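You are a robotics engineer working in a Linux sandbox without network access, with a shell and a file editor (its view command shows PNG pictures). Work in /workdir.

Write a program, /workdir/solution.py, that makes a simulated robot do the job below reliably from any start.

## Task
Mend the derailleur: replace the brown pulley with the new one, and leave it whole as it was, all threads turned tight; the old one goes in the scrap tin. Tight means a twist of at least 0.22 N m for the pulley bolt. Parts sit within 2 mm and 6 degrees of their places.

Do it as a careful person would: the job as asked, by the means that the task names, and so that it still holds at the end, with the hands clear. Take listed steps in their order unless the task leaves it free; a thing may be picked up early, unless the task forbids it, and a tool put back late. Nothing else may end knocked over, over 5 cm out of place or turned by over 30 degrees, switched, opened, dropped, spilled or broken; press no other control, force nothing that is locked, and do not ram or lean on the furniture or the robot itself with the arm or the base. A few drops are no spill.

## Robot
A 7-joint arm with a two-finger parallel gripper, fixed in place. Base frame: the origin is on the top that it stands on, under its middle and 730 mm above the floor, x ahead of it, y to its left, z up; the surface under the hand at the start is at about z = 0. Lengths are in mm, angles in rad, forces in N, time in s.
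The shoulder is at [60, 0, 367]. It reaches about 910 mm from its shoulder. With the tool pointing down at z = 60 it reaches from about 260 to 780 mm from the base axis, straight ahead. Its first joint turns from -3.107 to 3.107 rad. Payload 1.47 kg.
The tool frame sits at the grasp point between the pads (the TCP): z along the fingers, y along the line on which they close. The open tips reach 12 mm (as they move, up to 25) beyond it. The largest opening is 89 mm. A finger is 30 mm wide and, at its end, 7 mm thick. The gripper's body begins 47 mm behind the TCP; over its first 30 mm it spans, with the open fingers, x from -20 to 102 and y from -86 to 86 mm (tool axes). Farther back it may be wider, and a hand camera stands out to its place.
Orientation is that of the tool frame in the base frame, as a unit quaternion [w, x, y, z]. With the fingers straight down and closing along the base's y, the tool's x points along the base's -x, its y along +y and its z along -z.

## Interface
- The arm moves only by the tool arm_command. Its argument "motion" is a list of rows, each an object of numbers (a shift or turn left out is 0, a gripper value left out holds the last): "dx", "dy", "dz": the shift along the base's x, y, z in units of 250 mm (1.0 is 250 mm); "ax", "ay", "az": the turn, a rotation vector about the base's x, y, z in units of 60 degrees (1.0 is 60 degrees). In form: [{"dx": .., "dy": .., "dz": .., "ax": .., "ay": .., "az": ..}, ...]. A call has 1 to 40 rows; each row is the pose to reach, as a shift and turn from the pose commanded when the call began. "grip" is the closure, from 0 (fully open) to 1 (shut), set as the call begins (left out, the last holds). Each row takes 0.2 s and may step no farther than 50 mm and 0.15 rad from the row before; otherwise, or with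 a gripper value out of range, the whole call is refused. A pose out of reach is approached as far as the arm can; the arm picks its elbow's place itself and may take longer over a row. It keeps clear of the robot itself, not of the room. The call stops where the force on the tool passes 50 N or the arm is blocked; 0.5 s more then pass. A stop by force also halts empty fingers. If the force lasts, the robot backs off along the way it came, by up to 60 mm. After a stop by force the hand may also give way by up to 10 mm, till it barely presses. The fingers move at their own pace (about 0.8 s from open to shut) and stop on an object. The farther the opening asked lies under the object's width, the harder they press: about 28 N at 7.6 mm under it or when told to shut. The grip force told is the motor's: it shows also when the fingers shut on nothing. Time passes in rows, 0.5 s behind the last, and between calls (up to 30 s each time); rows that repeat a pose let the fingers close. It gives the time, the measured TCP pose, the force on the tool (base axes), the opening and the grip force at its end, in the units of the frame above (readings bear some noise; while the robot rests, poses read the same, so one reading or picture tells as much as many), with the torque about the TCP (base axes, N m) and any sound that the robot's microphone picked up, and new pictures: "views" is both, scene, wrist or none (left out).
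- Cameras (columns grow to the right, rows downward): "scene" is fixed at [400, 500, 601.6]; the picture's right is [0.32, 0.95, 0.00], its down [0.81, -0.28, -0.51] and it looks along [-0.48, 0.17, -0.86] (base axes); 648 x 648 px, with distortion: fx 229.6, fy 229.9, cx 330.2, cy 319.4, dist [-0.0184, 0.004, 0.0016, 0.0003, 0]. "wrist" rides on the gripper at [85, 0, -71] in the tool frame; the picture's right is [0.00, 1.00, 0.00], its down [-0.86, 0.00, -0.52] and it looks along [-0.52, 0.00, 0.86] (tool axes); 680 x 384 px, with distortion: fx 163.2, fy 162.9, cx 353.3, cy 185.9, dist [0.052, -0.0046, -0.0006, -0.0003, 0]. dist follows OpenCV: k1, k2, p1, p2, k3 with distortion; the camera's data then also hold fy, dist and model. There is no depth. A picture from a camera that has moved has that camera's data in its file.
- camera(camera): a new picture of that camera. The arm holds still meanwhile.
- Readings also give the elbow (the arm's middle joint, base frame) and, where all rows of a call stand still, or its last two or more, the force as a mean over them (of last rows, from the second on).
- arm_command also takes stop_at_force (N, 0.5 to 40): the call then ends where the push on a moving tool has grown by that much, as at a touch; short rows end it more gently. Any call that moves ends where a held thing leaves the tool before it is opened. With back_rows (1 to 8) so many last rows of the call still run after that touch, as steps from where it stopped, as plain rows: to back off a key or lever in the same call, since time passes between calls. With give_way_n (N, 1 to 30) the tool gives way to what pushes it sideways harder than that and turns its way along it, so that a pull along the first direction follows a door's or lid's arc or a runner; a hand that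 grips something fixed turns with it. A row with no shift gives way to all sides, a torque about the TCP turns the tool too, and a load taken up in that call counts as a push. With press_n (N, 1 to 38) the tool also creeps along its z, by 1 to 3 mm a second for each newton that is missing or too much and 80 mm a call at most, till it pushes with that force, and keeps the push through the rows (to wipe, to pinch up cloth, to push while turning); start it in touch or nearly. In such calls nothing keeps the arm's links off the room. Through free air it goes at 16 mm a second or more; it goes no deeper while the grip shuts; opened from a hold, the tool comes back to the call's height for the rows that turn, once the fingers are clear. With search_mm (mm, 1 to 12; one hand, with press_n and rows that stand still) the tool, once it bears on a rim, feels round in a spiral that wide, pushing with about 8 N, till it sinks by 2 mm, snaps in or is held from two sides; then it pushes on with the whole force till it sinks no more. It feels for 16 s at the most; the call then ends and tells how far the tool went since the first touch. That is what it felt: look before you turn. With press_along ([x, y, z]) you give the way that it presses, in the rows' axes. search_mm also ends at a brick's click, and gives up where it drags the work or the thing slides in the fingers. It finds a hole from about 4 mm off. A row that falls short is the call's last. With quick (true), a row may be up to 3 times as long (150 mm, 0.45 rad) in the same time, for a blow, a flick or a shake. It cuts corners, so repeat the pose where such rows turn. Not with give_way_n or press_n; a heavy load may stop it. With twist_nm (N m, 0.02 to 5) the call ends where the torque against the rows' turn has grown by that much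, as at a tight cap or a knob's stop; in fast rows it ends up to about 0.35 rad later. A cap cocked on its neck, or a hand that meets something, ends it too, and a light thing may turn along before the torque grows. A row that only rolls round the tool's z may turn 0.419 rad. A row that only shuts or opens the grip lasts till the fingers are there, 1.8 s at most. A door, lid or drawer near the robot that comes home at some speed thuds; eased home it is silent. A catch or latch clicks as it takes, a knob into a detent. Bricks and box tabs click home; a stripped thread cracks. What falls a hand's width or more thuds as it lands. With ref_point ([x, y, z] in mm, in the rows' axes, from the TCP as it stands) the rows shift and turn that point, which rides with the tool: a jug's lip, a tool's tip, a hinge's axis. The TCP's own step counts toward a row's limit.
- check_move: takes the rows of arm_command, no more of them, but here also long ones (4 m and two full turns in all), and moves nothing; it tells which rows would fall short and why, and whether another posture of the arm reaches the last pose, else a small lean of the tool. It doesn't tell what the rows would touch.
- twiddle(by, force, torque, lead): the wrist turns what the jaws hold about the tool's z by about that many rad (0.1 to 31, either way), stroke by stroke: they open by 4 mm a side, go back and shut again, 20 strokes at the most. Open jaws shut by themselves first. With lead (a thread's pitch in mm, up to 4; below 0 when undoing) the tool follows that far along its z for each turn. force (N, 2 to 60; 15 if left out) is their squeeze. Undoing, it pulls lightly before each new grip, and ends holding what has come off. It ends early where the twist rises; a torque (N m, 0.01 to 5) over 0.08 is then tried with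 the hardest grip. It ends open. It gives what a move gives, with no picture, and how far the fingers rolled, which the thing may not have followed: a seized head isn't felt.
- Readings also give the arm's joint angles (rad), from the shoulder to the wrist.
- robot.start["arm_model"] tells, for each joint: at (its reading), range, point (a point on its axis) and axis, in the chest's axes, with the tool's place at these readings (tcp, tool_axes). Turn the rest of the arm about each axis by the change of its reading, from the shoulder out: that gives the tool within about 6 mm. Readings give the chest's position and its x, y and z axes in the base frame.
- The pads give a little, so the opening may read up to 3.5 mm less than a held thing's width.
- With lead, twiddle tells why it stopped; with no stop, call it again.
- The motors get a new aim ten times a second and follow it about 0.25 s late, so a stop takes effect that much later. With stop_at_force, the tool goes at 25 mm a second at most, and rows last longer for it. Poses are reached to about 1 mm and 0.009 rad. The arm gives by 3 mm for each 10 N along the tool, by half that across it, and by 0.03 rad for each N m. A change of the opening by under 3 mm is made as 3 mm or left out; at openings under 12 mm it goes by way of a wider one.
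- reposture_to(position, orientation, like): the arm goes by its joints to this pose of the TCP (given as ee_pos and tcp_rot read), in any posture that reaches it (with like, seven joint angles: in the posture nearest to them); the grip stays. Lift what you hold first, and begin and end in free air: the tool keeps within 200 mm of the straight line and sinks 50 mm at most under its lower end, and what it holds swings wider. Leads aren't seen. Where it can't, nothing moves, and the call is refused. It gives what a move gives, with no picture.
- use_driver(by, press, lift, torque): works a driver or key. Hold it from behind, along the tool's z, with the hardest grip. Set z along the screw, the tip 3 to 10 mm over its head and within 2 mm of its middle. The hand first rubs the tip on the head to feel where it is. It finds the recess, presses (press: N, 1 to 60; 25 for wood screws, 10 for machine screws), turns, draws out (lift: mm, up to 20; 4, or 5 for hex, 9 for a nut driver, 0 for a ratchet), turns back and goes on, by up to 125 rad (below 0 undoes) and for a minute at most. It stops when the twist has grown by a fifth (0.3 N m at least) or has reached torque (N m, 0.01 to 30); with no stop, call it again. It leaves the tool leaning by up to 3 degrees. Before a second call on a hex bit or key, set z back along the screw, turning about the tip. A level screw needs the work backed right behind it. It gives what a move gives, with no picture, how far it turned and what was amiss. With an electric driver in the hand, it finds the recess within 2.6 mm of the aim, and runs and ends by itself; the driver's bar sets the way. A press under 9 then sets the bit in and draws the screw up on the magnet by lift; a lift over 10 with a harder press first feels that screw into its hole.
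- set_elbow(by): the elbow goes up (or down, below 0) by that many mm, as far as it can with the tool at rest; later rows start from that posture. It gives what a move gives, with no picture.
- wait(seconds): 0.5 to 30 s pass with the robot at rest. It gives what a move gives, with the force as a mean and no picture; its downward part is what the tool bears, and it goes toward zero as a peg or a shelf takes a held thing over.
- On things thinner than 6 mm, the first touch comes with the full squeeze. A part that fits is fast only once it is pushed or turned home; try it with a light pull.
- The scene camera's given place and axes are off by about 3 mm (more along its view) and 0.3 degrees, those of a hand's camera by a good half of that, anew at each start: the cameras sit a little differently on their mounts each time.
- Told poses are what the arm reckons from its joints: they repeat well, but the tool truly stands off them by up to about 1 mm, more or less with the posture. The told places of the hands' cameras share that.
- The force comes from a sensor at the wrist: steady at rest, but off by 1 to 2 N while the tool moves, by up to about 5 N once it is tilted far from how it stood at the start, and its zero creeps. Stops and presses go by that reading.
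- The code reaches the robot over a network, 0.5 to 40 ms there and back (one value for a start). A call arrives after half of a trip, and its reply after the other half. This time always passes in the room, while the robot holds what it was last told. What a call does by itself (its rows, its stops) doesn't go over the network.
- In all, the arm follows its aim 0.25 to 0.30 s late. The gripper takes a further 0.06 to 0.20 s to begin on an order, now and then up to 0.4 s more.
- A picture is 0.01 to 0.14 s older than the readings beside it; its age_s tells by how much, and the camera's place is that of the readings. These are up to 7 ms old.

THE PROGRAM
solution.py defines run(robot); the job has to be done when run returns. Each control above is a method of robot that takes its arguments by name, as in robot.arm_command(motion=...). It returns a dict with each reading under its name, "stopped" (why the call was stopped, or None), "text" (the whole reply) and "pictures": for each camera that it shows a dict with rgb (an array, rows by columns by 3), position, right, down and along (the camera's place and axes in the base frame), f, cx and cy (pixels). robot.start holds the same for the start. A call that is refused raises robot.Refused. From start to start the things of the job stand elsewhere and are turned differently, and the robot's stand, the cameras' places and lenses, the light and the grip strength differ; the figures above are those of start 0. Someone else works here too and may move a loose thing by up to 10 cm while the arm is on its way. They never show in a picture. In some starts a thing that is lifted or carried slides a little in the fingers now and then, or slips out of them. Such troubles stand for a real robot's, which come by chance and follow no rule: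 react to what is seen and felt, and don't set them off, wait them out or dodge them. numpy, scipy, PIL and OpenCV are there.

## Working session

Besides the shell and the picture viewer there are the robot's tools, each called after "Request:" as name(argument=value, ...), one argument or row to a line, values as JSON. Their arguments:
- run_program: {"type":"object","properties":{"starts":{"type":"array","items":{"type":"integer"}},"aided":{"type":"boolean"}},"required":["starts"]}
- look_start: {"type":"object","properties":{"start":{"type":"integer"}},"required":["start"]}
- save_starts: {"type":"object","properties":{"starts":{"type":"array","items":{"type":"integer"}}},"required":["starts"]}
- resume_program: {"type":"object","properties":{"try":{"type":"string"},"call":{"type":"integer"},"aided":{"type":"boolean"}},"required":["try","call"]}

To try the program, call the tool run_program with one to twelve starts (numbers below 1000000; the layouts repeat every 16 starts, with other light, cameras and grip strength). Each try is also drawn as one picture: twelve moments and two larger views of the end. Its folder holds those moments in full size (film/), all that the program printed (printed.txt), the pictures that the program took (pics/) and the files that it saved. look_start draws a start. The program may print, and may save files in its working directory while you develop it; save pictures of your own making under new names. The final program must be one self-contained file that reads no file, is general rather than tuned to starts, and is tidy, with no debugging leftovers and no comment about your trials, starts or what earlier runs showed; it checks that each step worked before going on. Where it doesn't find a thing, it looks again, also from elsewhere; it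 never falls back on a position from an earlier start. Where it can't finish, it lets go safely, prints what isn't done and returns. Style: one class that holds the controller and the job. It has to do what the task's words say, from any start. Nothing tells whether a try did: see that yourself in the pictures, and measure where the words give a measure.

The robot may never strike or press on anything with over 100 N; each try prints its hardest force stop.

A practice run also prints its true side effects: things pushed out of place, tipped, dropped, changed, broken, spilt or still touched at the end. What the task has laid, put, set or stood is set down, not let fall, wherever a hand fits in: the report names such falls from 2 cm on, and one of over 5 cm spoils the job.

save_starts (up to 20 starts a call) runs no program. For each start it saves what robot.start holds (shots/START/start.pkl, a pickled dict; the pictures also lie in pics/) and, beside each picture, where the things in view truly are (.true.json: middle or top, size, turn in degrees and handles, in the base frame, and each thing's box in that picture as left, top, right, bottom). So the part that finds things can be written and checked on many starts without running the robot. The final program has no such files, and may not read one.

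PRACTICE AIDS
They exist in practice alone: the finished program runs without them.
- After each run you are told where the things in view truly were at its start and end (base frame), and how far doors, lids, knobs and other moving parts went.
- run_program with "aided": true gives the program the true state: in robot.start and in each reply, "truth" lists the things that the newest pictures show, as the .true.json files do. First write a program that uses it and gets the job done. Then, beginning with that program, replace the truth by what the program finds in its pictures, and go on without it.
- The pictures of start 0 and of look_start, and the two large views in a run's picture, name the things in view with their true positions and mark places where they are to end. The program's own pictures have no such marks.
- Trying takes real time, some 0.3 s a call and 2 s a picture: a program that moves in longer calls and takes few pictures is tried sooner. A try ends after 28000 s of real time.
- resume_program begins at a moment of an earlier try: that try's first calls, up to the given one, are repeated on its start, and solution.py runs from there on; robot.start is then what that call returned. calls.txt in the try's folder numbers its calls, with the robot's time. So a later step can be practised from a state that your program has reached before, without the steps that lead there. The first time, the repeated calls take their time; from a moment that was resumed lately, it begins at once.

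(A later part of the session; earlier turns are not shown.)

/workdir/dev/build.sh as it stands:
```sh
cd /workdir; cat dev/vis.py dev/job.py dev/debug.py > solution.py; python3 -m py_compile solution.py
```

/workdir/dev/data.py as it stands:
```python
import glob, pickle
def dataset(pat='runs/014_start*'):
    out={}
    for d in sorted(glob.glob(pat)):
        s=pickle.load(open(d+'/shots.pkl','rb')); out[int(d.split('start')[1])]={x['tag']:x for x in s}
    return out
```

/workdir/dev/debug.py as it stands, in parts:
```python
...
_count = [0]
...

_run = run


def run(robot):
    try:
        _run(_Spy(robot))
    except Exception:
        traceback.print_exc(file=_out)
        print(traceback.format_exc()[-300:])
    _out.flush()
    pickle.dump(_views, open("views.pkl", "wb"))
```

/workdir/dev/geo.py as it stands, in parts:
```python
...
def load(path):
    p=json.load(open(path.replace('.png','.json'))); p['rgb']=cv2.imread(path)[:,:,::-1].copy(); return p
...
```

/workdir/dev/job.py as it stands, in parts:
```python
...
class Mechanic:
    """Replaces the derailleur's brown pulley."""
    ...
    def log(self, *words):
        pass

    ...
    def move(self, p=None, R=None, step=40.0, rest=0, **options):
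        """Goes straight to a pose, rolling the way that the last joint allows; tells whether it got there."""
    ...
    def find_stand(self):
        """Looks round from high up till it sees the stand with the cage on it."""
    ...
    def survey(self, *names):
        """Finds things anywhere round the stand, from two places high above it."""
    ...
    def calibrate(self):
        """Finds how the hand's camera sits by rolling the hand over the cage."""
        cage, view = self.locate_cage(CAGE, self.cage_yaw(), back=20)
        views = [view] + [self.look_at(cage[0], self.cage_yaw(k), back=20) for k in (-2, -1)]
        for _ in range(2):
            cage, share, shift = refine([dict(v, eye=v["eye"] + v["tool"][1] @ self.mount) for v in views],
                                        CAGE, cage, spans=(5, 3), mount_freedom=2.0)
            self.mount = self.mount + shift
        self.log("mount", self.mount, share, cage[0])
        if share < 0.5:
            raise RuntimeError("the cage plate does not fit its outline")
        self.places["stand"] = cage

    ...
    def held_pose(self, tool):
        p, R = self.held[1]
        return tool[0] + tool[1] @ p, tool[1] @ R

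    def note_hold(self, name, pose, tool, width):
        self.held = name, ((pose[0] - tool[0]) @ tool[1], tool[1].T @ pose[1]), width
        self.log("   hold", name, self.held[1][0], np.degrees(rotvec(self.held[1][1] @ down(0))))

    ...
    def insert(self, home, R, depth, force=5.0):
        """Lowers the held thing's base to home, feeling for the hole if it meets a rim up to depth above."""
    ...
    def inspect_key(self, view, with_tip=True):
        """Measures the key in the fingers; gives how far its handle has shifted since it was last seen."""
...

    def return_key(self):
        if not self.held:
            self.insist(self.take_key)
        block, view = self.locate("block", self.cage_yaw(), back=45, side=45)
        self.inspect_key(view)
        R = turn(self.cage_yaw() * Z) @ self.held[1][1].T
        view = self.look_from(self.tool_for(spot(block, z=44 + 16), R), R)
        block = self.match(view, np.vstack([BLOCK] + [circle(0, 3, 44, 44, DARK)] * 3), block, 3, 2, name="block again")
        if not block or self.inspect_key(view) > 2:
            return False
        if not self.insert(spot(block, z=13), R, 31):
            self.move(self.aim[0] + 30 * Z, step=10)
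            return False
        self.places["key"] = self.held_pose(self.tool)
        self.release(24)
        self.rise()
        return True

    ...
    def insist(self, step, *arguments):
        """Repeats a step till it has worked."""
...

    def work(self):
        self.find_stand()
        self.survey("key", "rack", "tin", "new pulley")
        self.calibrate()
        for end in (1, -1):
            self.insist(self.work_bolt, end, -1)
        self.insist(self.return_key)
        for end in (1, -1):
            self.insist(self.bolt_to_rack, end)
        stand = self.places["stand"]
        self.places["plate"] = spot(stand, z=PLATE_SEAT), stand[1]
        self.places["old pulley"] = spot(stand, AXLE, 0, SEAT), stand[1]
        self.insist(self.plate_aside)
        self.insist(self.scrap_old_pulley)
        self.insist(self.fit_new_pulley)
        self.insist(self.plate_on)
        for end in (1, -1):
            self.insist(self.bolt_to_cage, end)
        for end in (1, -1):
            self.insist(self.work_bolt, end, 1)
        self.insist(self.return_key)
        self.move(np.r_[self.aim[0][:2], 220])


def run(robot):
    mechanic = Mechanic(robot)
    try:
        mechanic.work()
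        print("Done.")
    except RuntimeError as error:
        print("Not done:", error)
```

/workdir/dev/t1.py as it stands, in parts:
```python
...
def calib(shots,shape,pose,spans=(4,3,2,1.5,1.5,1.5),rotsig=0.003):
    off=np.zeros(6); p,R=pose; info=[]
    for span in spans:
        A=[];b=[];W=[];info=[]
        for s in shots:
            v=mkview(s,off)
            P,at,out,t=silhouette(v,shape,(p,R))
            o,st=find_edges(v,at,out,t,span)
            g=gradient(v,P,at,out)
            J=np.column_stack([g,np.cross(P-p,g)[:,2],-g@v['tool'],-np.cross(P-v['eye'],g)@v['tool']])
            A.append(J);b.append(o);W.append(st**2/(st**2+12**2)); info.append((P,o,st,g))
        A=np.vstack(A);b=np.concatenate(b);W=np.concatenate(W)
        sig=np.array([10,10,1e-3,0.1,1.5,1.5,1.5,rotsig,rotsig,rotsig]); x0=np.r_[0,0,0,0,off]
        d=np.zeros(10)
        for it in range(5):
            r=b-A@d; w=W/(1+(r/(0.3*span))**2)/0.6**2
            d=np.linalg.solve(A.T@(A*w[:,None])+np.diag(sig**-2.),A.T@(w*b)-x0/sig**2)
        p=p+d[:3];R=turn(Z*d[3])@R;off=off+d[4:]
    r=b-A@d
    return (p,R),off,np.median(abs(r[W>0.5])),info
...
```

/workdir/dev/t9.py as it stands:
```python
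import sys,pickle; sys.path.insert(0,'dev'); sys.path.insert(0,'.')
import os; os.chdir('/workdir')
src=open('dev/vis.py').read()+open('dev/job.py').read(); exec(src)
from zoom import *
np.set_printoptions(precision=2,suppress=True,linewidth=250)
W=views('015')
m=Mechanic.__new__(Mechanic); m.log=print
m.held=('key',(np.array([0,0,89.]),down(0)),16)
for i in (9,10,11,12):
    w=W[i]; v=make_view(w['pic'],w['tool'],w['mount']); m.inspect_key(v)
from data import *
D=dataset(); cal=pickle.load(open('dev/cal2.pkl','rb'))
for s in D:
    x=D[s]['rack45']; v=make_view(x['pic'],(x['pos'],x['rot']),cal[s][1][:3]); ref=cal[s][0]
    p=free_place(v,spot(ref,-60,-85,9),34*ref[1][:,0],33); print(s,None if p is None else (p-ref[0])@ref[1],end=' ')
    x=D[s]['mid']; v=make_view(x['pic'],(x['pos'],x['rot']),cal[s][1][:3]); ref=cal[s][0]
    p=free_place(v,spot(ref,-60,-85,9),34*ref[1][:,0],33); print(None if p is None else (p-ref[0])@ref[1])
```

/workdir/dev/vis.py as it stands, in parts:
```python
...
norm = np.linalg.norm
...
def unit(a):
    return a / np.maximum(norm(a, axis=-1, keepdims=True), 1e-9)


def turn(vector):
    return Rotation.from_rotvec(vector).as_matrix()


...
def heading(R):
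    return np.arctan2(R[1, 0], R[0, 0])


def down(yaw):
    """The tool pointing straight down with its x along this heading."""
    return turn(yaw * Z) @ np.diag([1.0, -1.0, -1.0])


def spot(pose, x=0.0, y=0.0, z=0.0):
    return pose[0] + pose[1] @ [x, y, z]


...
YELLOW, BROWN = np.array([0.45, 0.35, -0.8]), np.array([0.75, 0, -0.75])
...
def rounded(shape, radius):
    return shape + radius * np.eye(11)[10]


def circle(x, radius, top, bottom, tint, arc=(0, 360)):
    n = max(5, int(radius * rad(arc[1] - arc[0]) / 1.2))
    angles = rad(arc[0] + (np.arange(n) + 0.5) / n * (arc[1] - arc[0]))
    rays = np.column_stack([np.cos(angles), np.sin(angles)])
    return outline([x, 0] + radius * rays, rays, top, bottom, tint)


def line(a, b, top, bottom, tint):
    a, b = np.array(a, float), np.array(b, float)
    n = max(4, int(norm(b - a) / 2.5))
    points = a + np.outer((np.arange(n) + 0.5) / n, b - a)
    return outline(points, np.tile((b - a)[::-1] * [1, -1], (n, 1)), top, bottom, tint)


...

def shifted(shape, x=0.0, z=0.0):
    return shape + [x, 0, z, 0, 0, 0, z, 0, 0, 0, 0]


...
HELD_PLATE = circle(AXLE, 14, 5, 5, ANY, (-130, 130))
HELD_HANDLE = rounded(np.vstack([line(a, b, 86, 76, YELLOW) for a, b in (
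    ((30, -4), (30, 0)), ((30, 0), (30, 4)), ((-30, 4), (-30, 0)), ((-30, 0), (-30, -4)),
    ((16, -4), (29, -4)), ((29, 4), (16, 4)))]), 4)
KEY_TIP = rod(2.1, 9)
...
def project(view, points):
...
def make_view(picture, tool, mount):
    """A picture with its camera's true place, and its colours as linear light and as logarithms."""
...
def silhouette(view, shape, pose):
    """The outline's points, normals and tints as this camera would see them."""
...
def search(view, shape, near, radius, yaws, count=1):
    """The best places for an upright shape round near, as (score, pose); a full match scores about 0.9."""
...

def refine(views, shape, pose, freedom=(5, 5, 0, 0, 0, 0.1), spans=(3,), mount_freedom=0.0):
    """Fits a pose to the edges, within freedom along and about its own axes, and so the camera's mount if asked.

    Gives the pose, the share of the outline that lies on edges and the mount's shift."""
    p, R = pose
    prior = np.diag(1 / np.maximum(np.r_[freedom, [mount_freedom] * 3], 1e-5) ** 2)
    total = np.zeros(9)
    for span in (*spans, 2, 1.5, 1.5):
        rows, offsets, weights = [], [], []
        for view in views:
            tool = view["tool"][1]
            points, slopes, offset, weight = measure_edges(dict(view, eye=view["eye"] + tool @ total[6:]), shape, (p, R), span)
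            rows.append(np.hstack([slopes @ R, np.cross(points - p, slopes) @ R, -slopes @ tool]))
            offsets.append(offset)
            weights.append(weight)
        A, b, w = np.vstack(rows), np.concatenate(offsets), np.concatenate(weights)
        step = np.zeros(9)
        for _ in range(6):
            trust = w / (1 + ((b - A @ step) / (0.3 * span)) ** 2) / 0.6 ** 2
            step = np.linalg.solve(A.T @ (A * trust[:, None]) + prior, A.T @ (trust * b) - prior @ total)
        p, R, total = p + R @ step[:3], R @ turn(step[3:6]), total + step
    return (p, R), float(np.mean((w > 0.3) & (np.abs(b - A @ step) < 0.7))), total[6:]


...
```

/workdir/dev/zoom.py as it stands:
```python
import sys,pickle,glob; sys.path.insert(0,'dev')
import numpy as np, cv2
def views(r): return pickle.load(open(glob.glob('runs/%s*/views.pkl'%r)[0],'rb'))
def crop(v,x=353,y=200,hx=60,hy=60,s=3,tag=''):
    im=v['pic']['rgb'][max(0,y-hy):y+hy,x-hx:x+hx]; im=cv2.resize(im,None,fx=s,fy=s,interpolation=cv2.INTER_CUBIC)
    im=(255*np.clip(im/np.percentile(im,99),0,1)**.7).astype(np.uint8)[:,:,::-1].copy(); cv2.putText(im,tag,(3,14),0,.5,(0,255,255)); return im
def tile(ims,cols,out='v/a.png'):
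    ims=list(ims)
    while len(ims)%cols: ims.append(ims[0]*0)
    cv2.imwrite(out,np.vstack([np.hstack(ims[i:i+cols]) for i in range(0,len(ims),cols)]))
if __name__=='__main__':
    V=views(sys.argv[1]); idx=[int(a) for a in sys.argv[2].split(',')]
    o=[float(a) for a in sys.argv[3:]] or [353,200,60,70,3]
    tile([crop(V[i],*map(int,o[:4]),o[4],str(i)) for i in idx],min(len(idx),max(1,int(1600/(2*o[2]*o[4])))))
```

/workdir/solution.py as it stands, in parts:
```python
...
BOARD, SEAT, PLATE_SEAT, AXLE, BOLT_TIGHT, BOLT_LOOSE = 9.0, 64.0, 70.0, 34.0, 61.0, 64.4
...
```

```bash
cd /workdir; sed -n 312,372p dev/job.py; cat runs/015*/log.txt | head -80
```

```text
        self.held = None

    def tool_for(self, point, R):
        """Where the TCP must be, turned as R, for the held thing's base to be at this point."""
        return point - R @ self.held[1][0]

    def insert(self, home, R, depth, force=5.0):
        """Lowers the held thing's base to home, feeling for the hole if it meets a rim up to depth above."""
        p, slack = self.tool_for(home, R), min(depth / 2, 4.0)
        self.move(p + (depth + 3) * Z, R, step=12, stop_at_force=8)
        self.check_hold()
        self.log("land", self.held[0], self.tool[0] - p, np.degrees(rotvec(self.tool[1] @ R.T)))
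        if depth > 3:
            self.move(p + 1.0 * Z, R, step=5, stop_at_force=4)
            self.check_hold()
        gap = self.press(force) - p[2]
        self.log("pressed", self.tool[0] - p, self.reply["force"])
        for _ in range(3 if depth > 3 else 1):
            if depth and gap > slack:
                gap = self.press(force + 2, search_mm=3) - p[2]
                self.log("searched", self.tool[0] - p, self.reply["force"], self.reply["stopped"], self.reply["text"].split("\n")[-1])
        return gap < slack

    # The key.

    def take_key(self):
        yaw = nearest(heading(self.places["key"][1]), np.pi, self.cage_yaw())
        key, first = self.locate("key", yaw - np.pi / 2, back=20)
        block = self.match(first, BLOCK, (key[0] * [1, 1, 0], self.places["stand"][1]), 10, 44, name="block")
        if not block:
            return False
        self.places["block"] = block
        self.set_opening(40)
        second = self.look_from(key[0] + 125 * Z, down(yaw))
        if not self.match(second, HANDLE, key, 3, 2, name="key again"):
            return False
        key = refine([first, second], HANDLE, key, (5, 5, 0.5, 0, 0, 0.1))[0]
        handle = spot(key, z=81)
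        up = unit(handle - spot(block, z=28.5))
        across = unit(np.cross(up, down(nearest(heading(key[1]), np.pi, yaw))[:, 0]))
        R = np.column_stack([np.cross(across, up), across, up])
        self.log("key lean", up, handle)
        self.move(handle + 40 * up, R @ down(0))
        if not self.grasp("key", (handle - 81 * up, R), handle + 3 * up, R @ down(0), 16):
            return False
        self.move(handle + 42 * up, step=10)
        self.rise()
        return True

    def inspect_key(self, view, with_tip=True):
        """Measures the key in the fingers; gives how far its handle has shifted since it was last seen."""
        tip, R = self.held_pose(view["tool"])
        found = [search(view, HELD_HANDLE, tip - slide * Z, 4, [heading(R)])[0] for slide in np.arange(-6, 21, 2)]
        score, (base, _) = max(found, key=lambda item: item[0])
        middle = refine([view], shifted(HELD_HANDLE, z=-81), (base + 81 * Z, R), (4, 1, 6, 0, 0, 0))[0]
        shift = norm(middle[0] - spot((tip, R), z=81))
        tip_score, (seen, _) = search(view, KEY_TIP, spot(middle, z=-81), 6, [heading(R)])[0]
        if with_tip and tip_score > 0.6:
            middle = middle[0], turn(np.cross(R[:, 2], unit(middle[0] - seen))) @ R
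            middle = refine([view], shifted(np.vstack([HELD_HANDLE, KEY_TIP]), z=-81), middle, (4, 1, 6, 0.02, 0.1, 0))[0]
        self.log("inspect key", score, tip_score, shift)
4/0 stand? 0.96 0.88 [245.1 551.9 0.00]
10/2 survey key 0.95 [81.7 671.6 13.0]
10/2 survey rack 0.92 [329.1 664.5 0.00]
10/2 survey tin 0.94 [457.4 452.5 9.00]
10/2 survey new pulley 0.78 [193.6 742.0 19.0]
14/3 match stand 0.91 0.45 [0.06 2.12 -0.00] 1.28
16/4 match stand 0.95 0.52 [2.30 1.63 -0.00] -0.05
16/4 match cage 0.91 0.98 [-0.56 0.13 -0.00] 0.02
20/6 mount [-2.96 -0.51 1.56] 1.00 [242.4 548.2 0.00]
22/7 match key 0.99 0.91 [-1.55 0.25 0.00] 2.94
22/7 match block 0.82 0.63 [0.40 4.09 0.00] 0.10
25/8 match key again 0.99 0.91 [1.28 0.59 -0.00] 0.33
25/8 key lean [0.03 0.04 1.00] [81.6 670.4 102.0]
28/8 grasp key [-0.40 -0.04 0.17] [0.00 -0.84 0.27] 16.00 [0.40 0.10 0.20]
32/9 match stand 0.95 0.92 [-1.12 0.59 -0.00] 0.00
32/9 match cage 0.89 0.98 [1.12 -1.06 0.00] 0.06
32/9 match held key 0.98 1.00 [-1.53 -0.38 0.01] 0.00
32/9 bolt height 1 0.85 1.00 60.98
36/9 drive -3.86  [213.4 570.6 169.3] turned: -3.857
37/9 drive 0.00 the bit has found no recess [211.2 575.0 168.0] stopped: the bit has found no recess
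42/10 match stand 0.95 0.91 [-0.19 -0.49 -0.00] -0.16
42/10 match cage 0.90 0.98 [1.14 -0.89 0.00] 0.18
42/10 match held key 0.95 1.00 [2.59 1.07 -0.00] 0.00
42/10 bolt height 1 0.83 1.00 61.23
46/10 drive -18.24  [218.9 572.7 179.1] turned: -18.239
47/10 drive -12.65  [218.5 571.4 180.0] turned: -12.654
48/10 drive -13.05  [219.1 571.6 180.4] turned: -13.055
49/10 drive -10.19  [218.8 571.3 180.0] turned: -10.193
50/10 drive -8.83  [219.6 570.9 181.7] turned: -8.831
51/10 drive -10.40  [219.8 579.5 183.3] turned: -10.402
56/11 match stand 0.95 0.92 [-0.39 -0.35 -0.00] -0.04
56/11 match cage 0.91 1.00 [0.80 -0.60 0.00] 0.99
56/11 match held key 0.95 1.00 [5.67 -0.69 -0.03] 0.00
56/11 bolt height 1 0.82 1.00 62.50
59/11    STOP arm_command stopped in row 1: the force on the tool changed by as much as was asked; the commanded pose now lies on the row's line, as far along as the tool got [213.1 567.3 184.6] [-0.50 -0.30 0.20] 16.00
60/11 drive -8.26  [212.4 564.4 182.3] turned: -8.255
61/11 drive -19.01  [212.6 564.8 182.8] turned: -19.007
62/11 drive -4.73  [210.5 561.3 187.5] turned: -4.73
63/11 drive 0.00 the bit has found no recess [208.4 563.9 186.0] stopped: the bit has found no recess
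67/12 match stand 0.95 0.89 [0.86 -0.40 0.00] -0.10
67/12 match cage 0.89 1.00 [0.88 -0.77 0.00] 0.28
67/12 match held key 0.75 0.73 [2.79 1.16 -0.01] 0.00
67/12 bolt height 1 0.87 1.00 63.75
70/12    STOP arm_command stopped in row 1: the force on the tool changed by as much as was asked; the commanded pose now lies on the row's line, as far along as the tool got [212.4 565.2 184.1] [-0.30 -0.10 0.90] 16.00
71/12 drive -3.86  [213.9 563.0 191.2] turned: -3.857
72/12 drive 0.00 the held thing left the tool; the commanded pose is now the measured one [212.8 564.6 191.8] turned: 0.0
```

```bash
cd /workdir; python3 dev/zoom.py 015 9,10,11,12 353 170 70 110 2.8; python3 dev/t9.py 2>&1 | head -20
```

```text
inspect key 0.9705774784088135 0.9878068566322327 0.8376686546924342
   hold key [-0.2   0.91 88.55] [-0.93  0.2  -0.  ]
inspect key 0.9646862745285034 0.9787509441375732 6.178435001493888
   hold key [-0.28 -0.11 93.7 ] [-0.31 -0.23 -0.  ]
inspect key 0.9669985175132751 0.9794456958770752 13.122034954100654
   hold key [  0.67   0.65 104.71] [-0.66  1.87 -0.01]
inspect key 0.9739635586738586 0.8986725807189941 9.871373456274242
   hold key [ -1.94  -0.59 117.78] [-0.56  1.74 -0.01]
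16 [-61.41 -86.42   9.  ] [-60. -85.   9.]
17 [-69.9  -89.24   9.  ] [-60. -85.   9.]
18 [-60. -85.   9.] [-60. -85.   9.]
20 [-61.41 -86.41   9.  ] [-60. -85.   9.]
21 [-61.41 -86.42   9.  ] [-60. -85.   9.]
23 [-62.83 -87.82   9.  ] [-60. -85.   9.]
24 [-61.41 -86.41   9.  ] [-60. -85.   9.]
25 [-60. -85.   9.] [-60. -85.   9.]
26 [-60.01 -87.83   9.  ] [-60. -85.   9.]
28 [-60.   -87.83   9.  ] [-60. -85.   9.]
29 [-61.42 -86.4    9.  ] [-60. -85.   9.]
31 [-61.41 -86.42   9.  ] [-60. -85.   9.]
```

View /workdir/v/a.png

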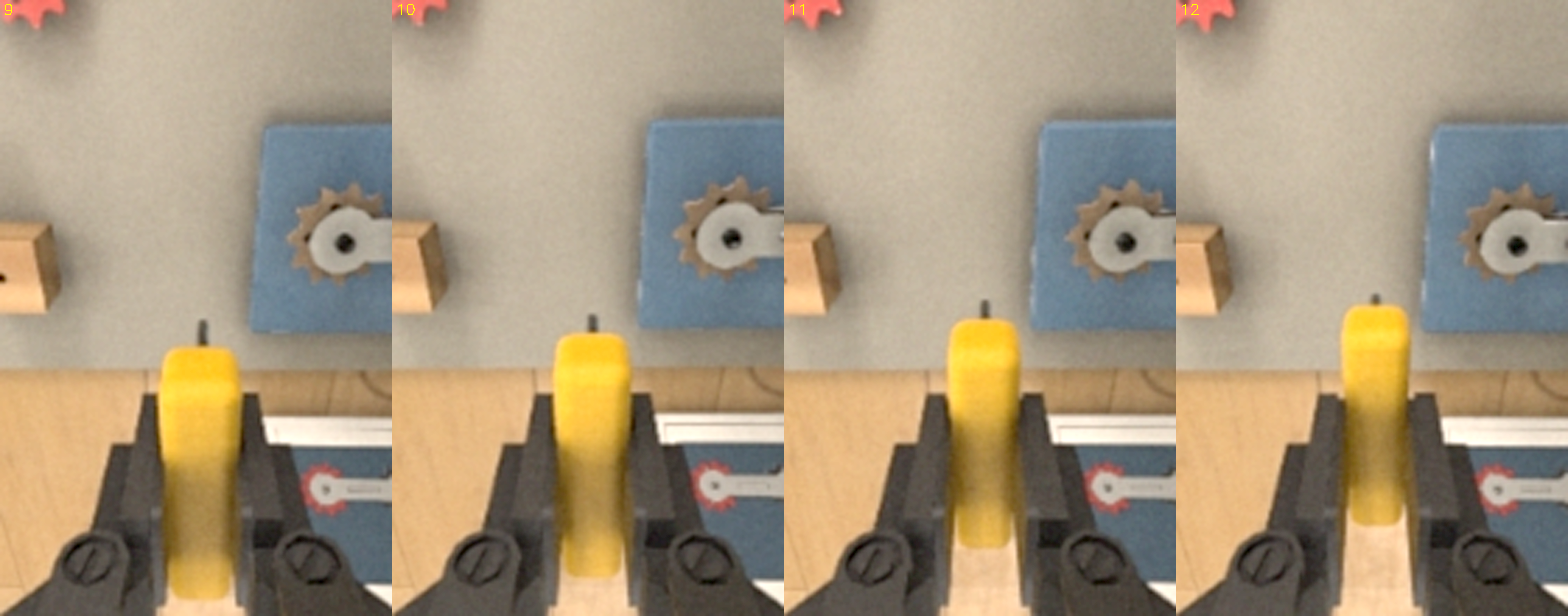

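```bash
cd /workdir; cat > dev/t10.py <<'E'
import sys,pickle; sys.path.insert(0,'dev'); sys.path.insert(0,'.')
import os; os.chdir('/workdir')
src=open('dev/vis.py').read()+open('dev/job.py').read(); exec(src)
from zoom import *
np.set_printoptions(precision=2,suppress=True,linewidth=250)
W=views('015')
m=Mechanic.__new__(Mechanic); m.log=print
m.held=('key',(np.array([0,0,89.]),down(0)),16)
ims=[]
for i in (9,10,11,12):
    w=W[i]; v=make_view(w['pic'],w['tool'],w['mount']); m.inspect_key(v)
    s=4; im=crop(w,353,215,45,65,s,str(i))
    pose=m.held_pose(w['tool'])
    pts,_,_=silhouette(v,np.vstack([HELD_HANDLE,KEY_TIP]),pose)
    for q in project(v,pts):
        cv2.circle(im,(int((q[0]+.5-308)*s),int((q[1]+.5-150)*s)),1,(0,0,255),-1)
    ims.append(im)
tile(ims,4)
E
python3 dev/t10.py
```

```text
inspect key 0.9705774784088135 0.9878068566322327 0.8376686546924342
   hold key [-0.2   0.91 88.55] [-0.93  0.2  -0.  ]
inspect key 0.9646862745285034 0.9787509441375732 6.178435001493888
   hold key [-0.28 -0.11 93.7 ] [-0.31 -0.23 -0.  ]
inspect key 0.9669985175132751 0.9794456958770752 13.122034954100654
   hold key [  0.67   0.65 104.71] [-0.66  1.87 -0.01]
inspect key 0.9739635586738586 0.8986725807189941 9.871373456274242
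   hold key [ -1.94  -0.59 117.78] [-0.56  1.74 -0.01]
```

View /workdir/v/a.png

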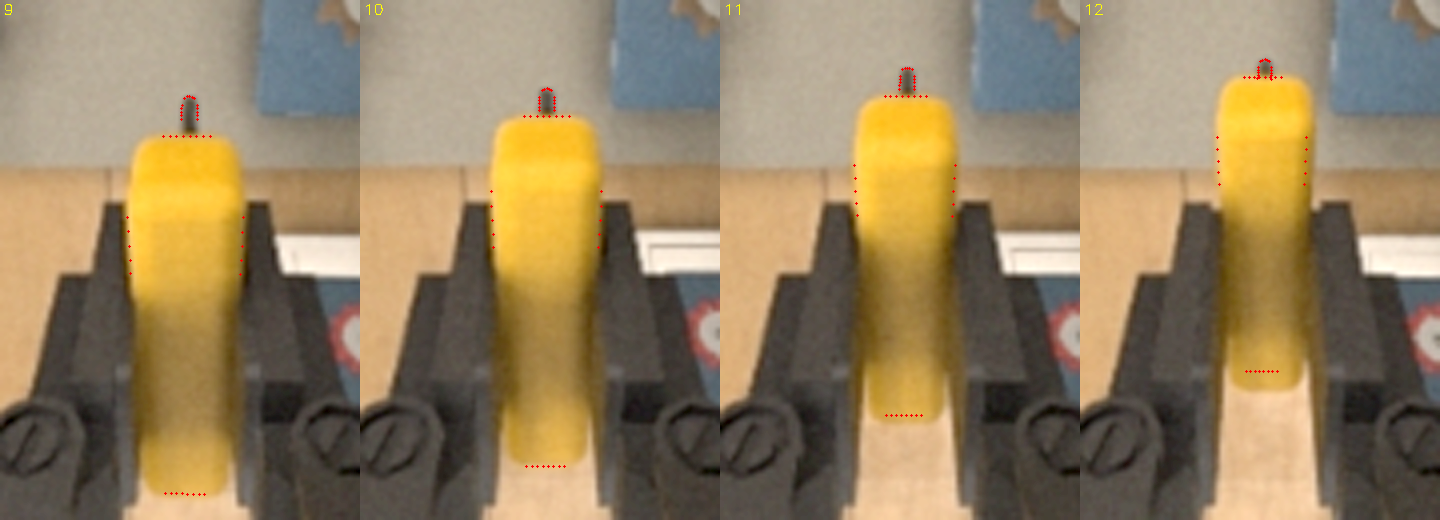

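```bash
cd /workdir; python3 - <<'E'
s=open('dev/vis.py').read()
s=s.replace("spans=(3,), mount_freedom=0.0):","spans=(3, 2, 1.5, 1.5), mount_freedom=0.0):").replace("for span in (*spans, 2, 1.5, 1.5):","for span in spans:")
open('dev/vis.py','w').write(s)
s=open('dev/job.py').read()
s=s.replace("spans=(5, 3), mount_freedom","spans=(5, 3, 2, 1.5, 1.5), mount_freedom")
a=s.index("    def inspect_key"); b=s.index("    def return_key")
s=s[:a]+'''    def inspect_key(self, view, with_tip=True):
        """Measures the key in the fingers; gives how far its handle has shifted since it was last seen."""
        tip, R = self.held_pose(view["tool"])
        before = spot((tip, R), z=81)
        found = [search(view, HELD_HANDLE, before - slide * Z, 4, [heading(R)])[0] for slide in np.arange(-6, 21, 2)]
        score, (middle, _) = max(found, key=lambda item: item[0])
        for again in (with_tip, False):
            middle = refine([view], HELD_HANDLE, (middle, R), (4, 1, 6, 0, 0, 0), (4, 3, 2.5))[0][0]
            tip_score, tip = search(view, KEY_TIP, spot((middle, R), z=-81), 6, [heading(R)])[0]
            if not again or tip_score < 0.6:
                break
            tip = refine([view], KEY_TIP, tip, (2, 2, 0, 0, 0, 0))[0][0]
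            R = turn(np.cross(R[:, 2], unit(middle - tip))) @ R
        self.log("inspect key", score, tip_score, norm(middle - before))
        if score > 0.5:
            self.note_hold("key", (spot((middle, R), z=-81), R), view["tool"], self.held[2])
        return norm(middle - before)

'''+s[b:]
open('dev/job.py','w').write(s)
s=open('dev/vis.py').read()
s=s.replace("HELD_HANDLE = rounded(np.vstack([line(a, b, 86, 76, YELLOW)","HELD_HANDLE = rounded(np.vstack([line(a, b, 5, -5, YELLOW)")
open('dev/vis.py','w').write(s)
s=open('dev/t10.py').read()
s=s.replace("np.vstack([HELD_HANDLE,KEY_TIP])","np.vstack([shifted(HELD_HANDLE,z=81),KEY_TIP])")
open('dev/t10.py','w').write(s)
E
python3 dev/t10.py
```

```text
inspect key 0.970865786075592 0.9825738668441772 1.193771086939372
   hold key [ 0.16  0.88 88.22] [-0.31  0.68 -0.  ]
inspect key 0.9674389958381653 0.9805706143379211 6.534642558536632
   hold key [-0.66 -0.12 94.5 ] [-0.85  0.34  0.  ]
inspect key 0.9685124158859253 0.9818040132522583 8.149364861776466
   hold key [  2.24   0.14 102.5 ] [-0.39  2.75 -0.02]
inspect key 0.9741787314414978 0.8982434272766113 8.64413106475863
   hold key [  0.88  -0.67 111.16] [-0.05  2.17 -0.02]
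```

View /workdir/v/a.png

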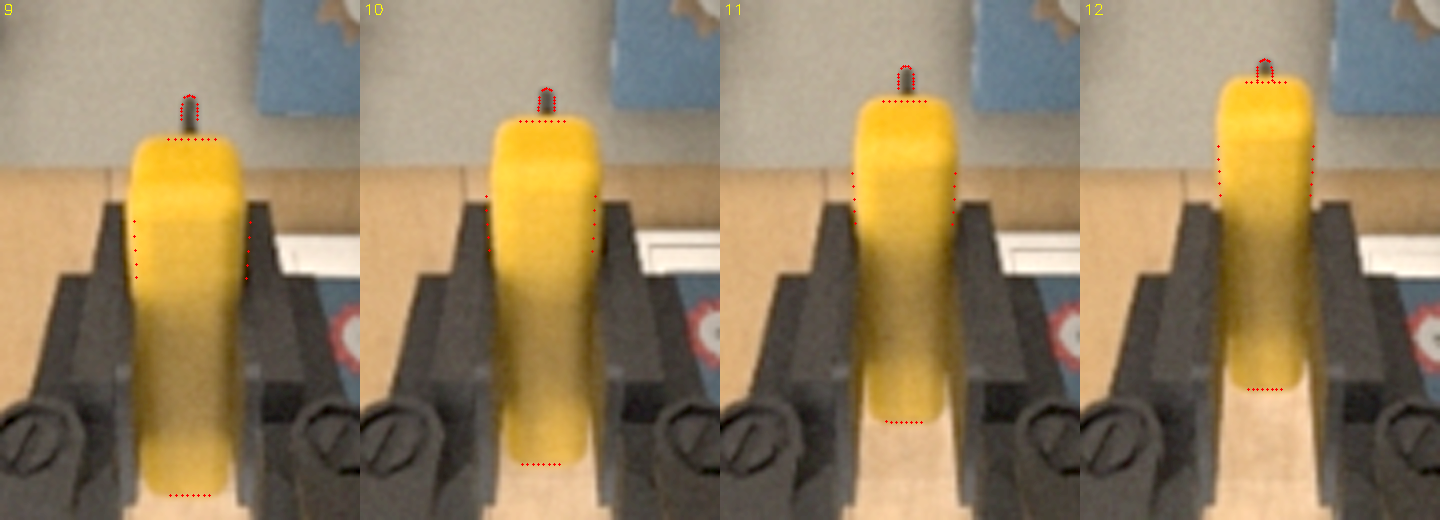

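```bash
cd /workdir; python3 - <<'E'
s=open('dev/vis.py').read()
a=s.index("HELD_HANDLE ="); b=s.index("KEY_TIP")
s=s[:a]+'''HANDLE_ENDS = rounded(np.vstack([line((30, -4), (30, 4), 5, -5, YELLOW), line((-30, 4), (-30, -4), 5, -5, YELLOW)]), 4)
'''+s[b:]
s=s.replace('''def shifted(shape''','''def untinted(shape):
    return np.hstack([shape[:, :7], 0 * shape[:, 7:10], shape[:, 10:]])


def shifted(shape''')
open('dev/vis.py','w').write(s)
s=open('dev/job.py').read()
a=s.index("    def inspect_key"); b=s.index("    def return_key")
s=s[:a]+'''    def inspect_key(self, view, with_tip=True):
        """Measures the key in the fingers; gives how far its handle has shifted since it was last seen."""
        tip, R = self.held_pose(view["tool"])
        before, (tcp, axes) = spot((tip, R), z=81), view["tool"]
        found = [search(view, HANDLE_ENDS, before - slide * Z, 4, [heading(R)])[0] for slide in np.arange(-6, 21, 2)]
        score, (middle, _) = max(found, key=lambda item: item[0])
        middle = middle - ((middle - tcp) @ axes[:, 1]) * axes[:, 1]
        for again in (with_tip, False):
            for shape, spans in ((HANDLE_ENDS, (4, 3)), (untinted(HANDLE_ENDS), (2, 1.5))):
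                middle = refine([view], shape, (middle, R), (6, 0, 8, 0, 0, 0), spans)[0][0]
            tip_score, tip = search(view, KEY_TIP, spot((middle, R), z=-81), 6, [heading(R)])[0]
            if not again or tip_score < 0.6:
                break
            tip = refine([view], KEY_TIP, tip, (2, 2, 0, 0, 0, 0))[0][0]
            R = turn(np.cross(R[:, 2], unit(middle - tip))) @ R
        self.log("inspect key", score, tip_score, norm(middle - before))
        if score > 0.5:
            self.note_hold("key", (spot((middle, R), z=-81), R), view["tool"], self.held[2])
        return norm(middle - before)

'''+s[b:]
open('dev/job.py','w').write(s)
s=open('dev/t10.py').read()
s=s.replace("HELD_HANDLE","HANDLE_ENDS")
open('dev/t10.py','w').write(s)
E
python3 dev/t10.py
```

```text
inspect key 0.9620227217674255 0.982938289642334 1.4483662959930517
   hold key [ 0.41  0.85 87.55] [-0.6   0.25 -0.  ]
inspect key 0.9574645161628723 0.9805231094360352 6.494521262780139
   hold key [-0.48 -0.18 94.04] [ 0.12 -0.24  0.  ]
inspect key 0.9578437209129333 0.982892632484436 7.371800965045437
   hold key [  2.7    0.55 101.36] [-0.4   2.08  0.  ]
inspect key 0.9649124145507812 0.8964366912841797 8.15275828016699
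   hold key [  1.5   -0.68 109.53] [ 0.46  1.47 -0.01]
```

```bash
cd /workdir; python3 - <<'E'
s=open('dev/job.py').read()
a=s.index("    def work(self):"); b=s.index("def run(robot)")
s=s[:a]+'''    def prepare(self):
        self.find_stand()
        self.survey("key", "rack", "tin", "new pulley")
        self.calibrate()
        stand = self.places["stand"]
        self.places["plate"] = spot(stand, z=PLATE_SEAT), stand[1]
        self.places["old pulley"] = spot(stand, AXLE, 0, SEAT), stand[1]
        return True

    def steps(self):
        return [(self.prepare,), (self.work_bolt, 1, -1), (self.work_bolt, -1, -1), (self.return_key,),
                (self.bolt_to_rack, 1), (self.bolt_to_rack, -1), (self.plate_aside,), (self.scrap_old_pulley,),
                (self.fit_new_pulley,), (self.plate_on,), (self.bolt_to_cage, 1), (self.bolt_to_cage, -1),
                (self.work_bolt, 1, 1), (self.work_bolt, -1, 1), (self.return_key,)]

    def work(self):
        for step in self.steps():
            self.insist(*step)
        self.move(np.r_[self.aim[0][:2], 220])


'''+s[b:]
open('dev/job.py','w').write(s)
s=open('dev/debug.py').read()
s=s.replace('''_run = run
''','''_states = []
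_RESUME = None  # RESUME


def _work(self):
    first = 0
    if _RESUME:
        first, state = pickle.loads(_RESUME)
        self.__dict__.update(state)
    for k, step in enumerate(self.steps()):
        if k >= first:
            _states.append((k, _count[0], pickle.dumps((k, {a: b for a, b in self.__dict__.items() if a not in ("robot", "reply")}))))
            self.log("=== STEP", k, step[0].__name__, step[1:], "t", self.reply["t"])
            self.insist(*step)
    self.move(np.r_[self.aim[0][:2], 220])
    self.log("=== END t", self.reply["t"])


Mechanic.work = _work
_run = run
''').replace('''    pickle.dump(_views, open("views.pkl", "wb"))''','''    pickle.dump(_views, open("views.pkl", "wb"))
    pickle.dump(_states, open("states.pkl", "wb"))''')
open('dev/debug.py','w').write(s)
open('dev/resume.py','w').write('''import sys,pickle,glob
S=pickle.load(open(glob.glob('/workdir/runs/%s*/states.pkl'%sys.argv[1])[0],'rb'))
k,call,blob=[x for x in S if x[0]==int(sys.argv[2])][0]
s=open('/workdir/solution.py').read().replace('_RESUME = None','_RESUME = %r'%blob)
open('/workdir/solution.py','w').write(s); print('call',call)
''')
E
sh dev/build.sh; ls runs; head -5 runs/015*/calls.txt
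```

```text
002_start6
003_start6
004_start6
005_start6
006_start6
007_start6
008_start6
009_start6
010_start6
011_start6
012_start6
013_start6
014_start16
014_start17
014_start18
014_start20
014_start21
014_start23
014_start24
014_start25
014_start26
014_start28
014_start29
014_start31
015_start2
1 1.1 s arm_command
2 2.0 s set_elbow
3 5.1 s arm_command
4 6.0 s arm_command
5 6.9 s arm_command
```

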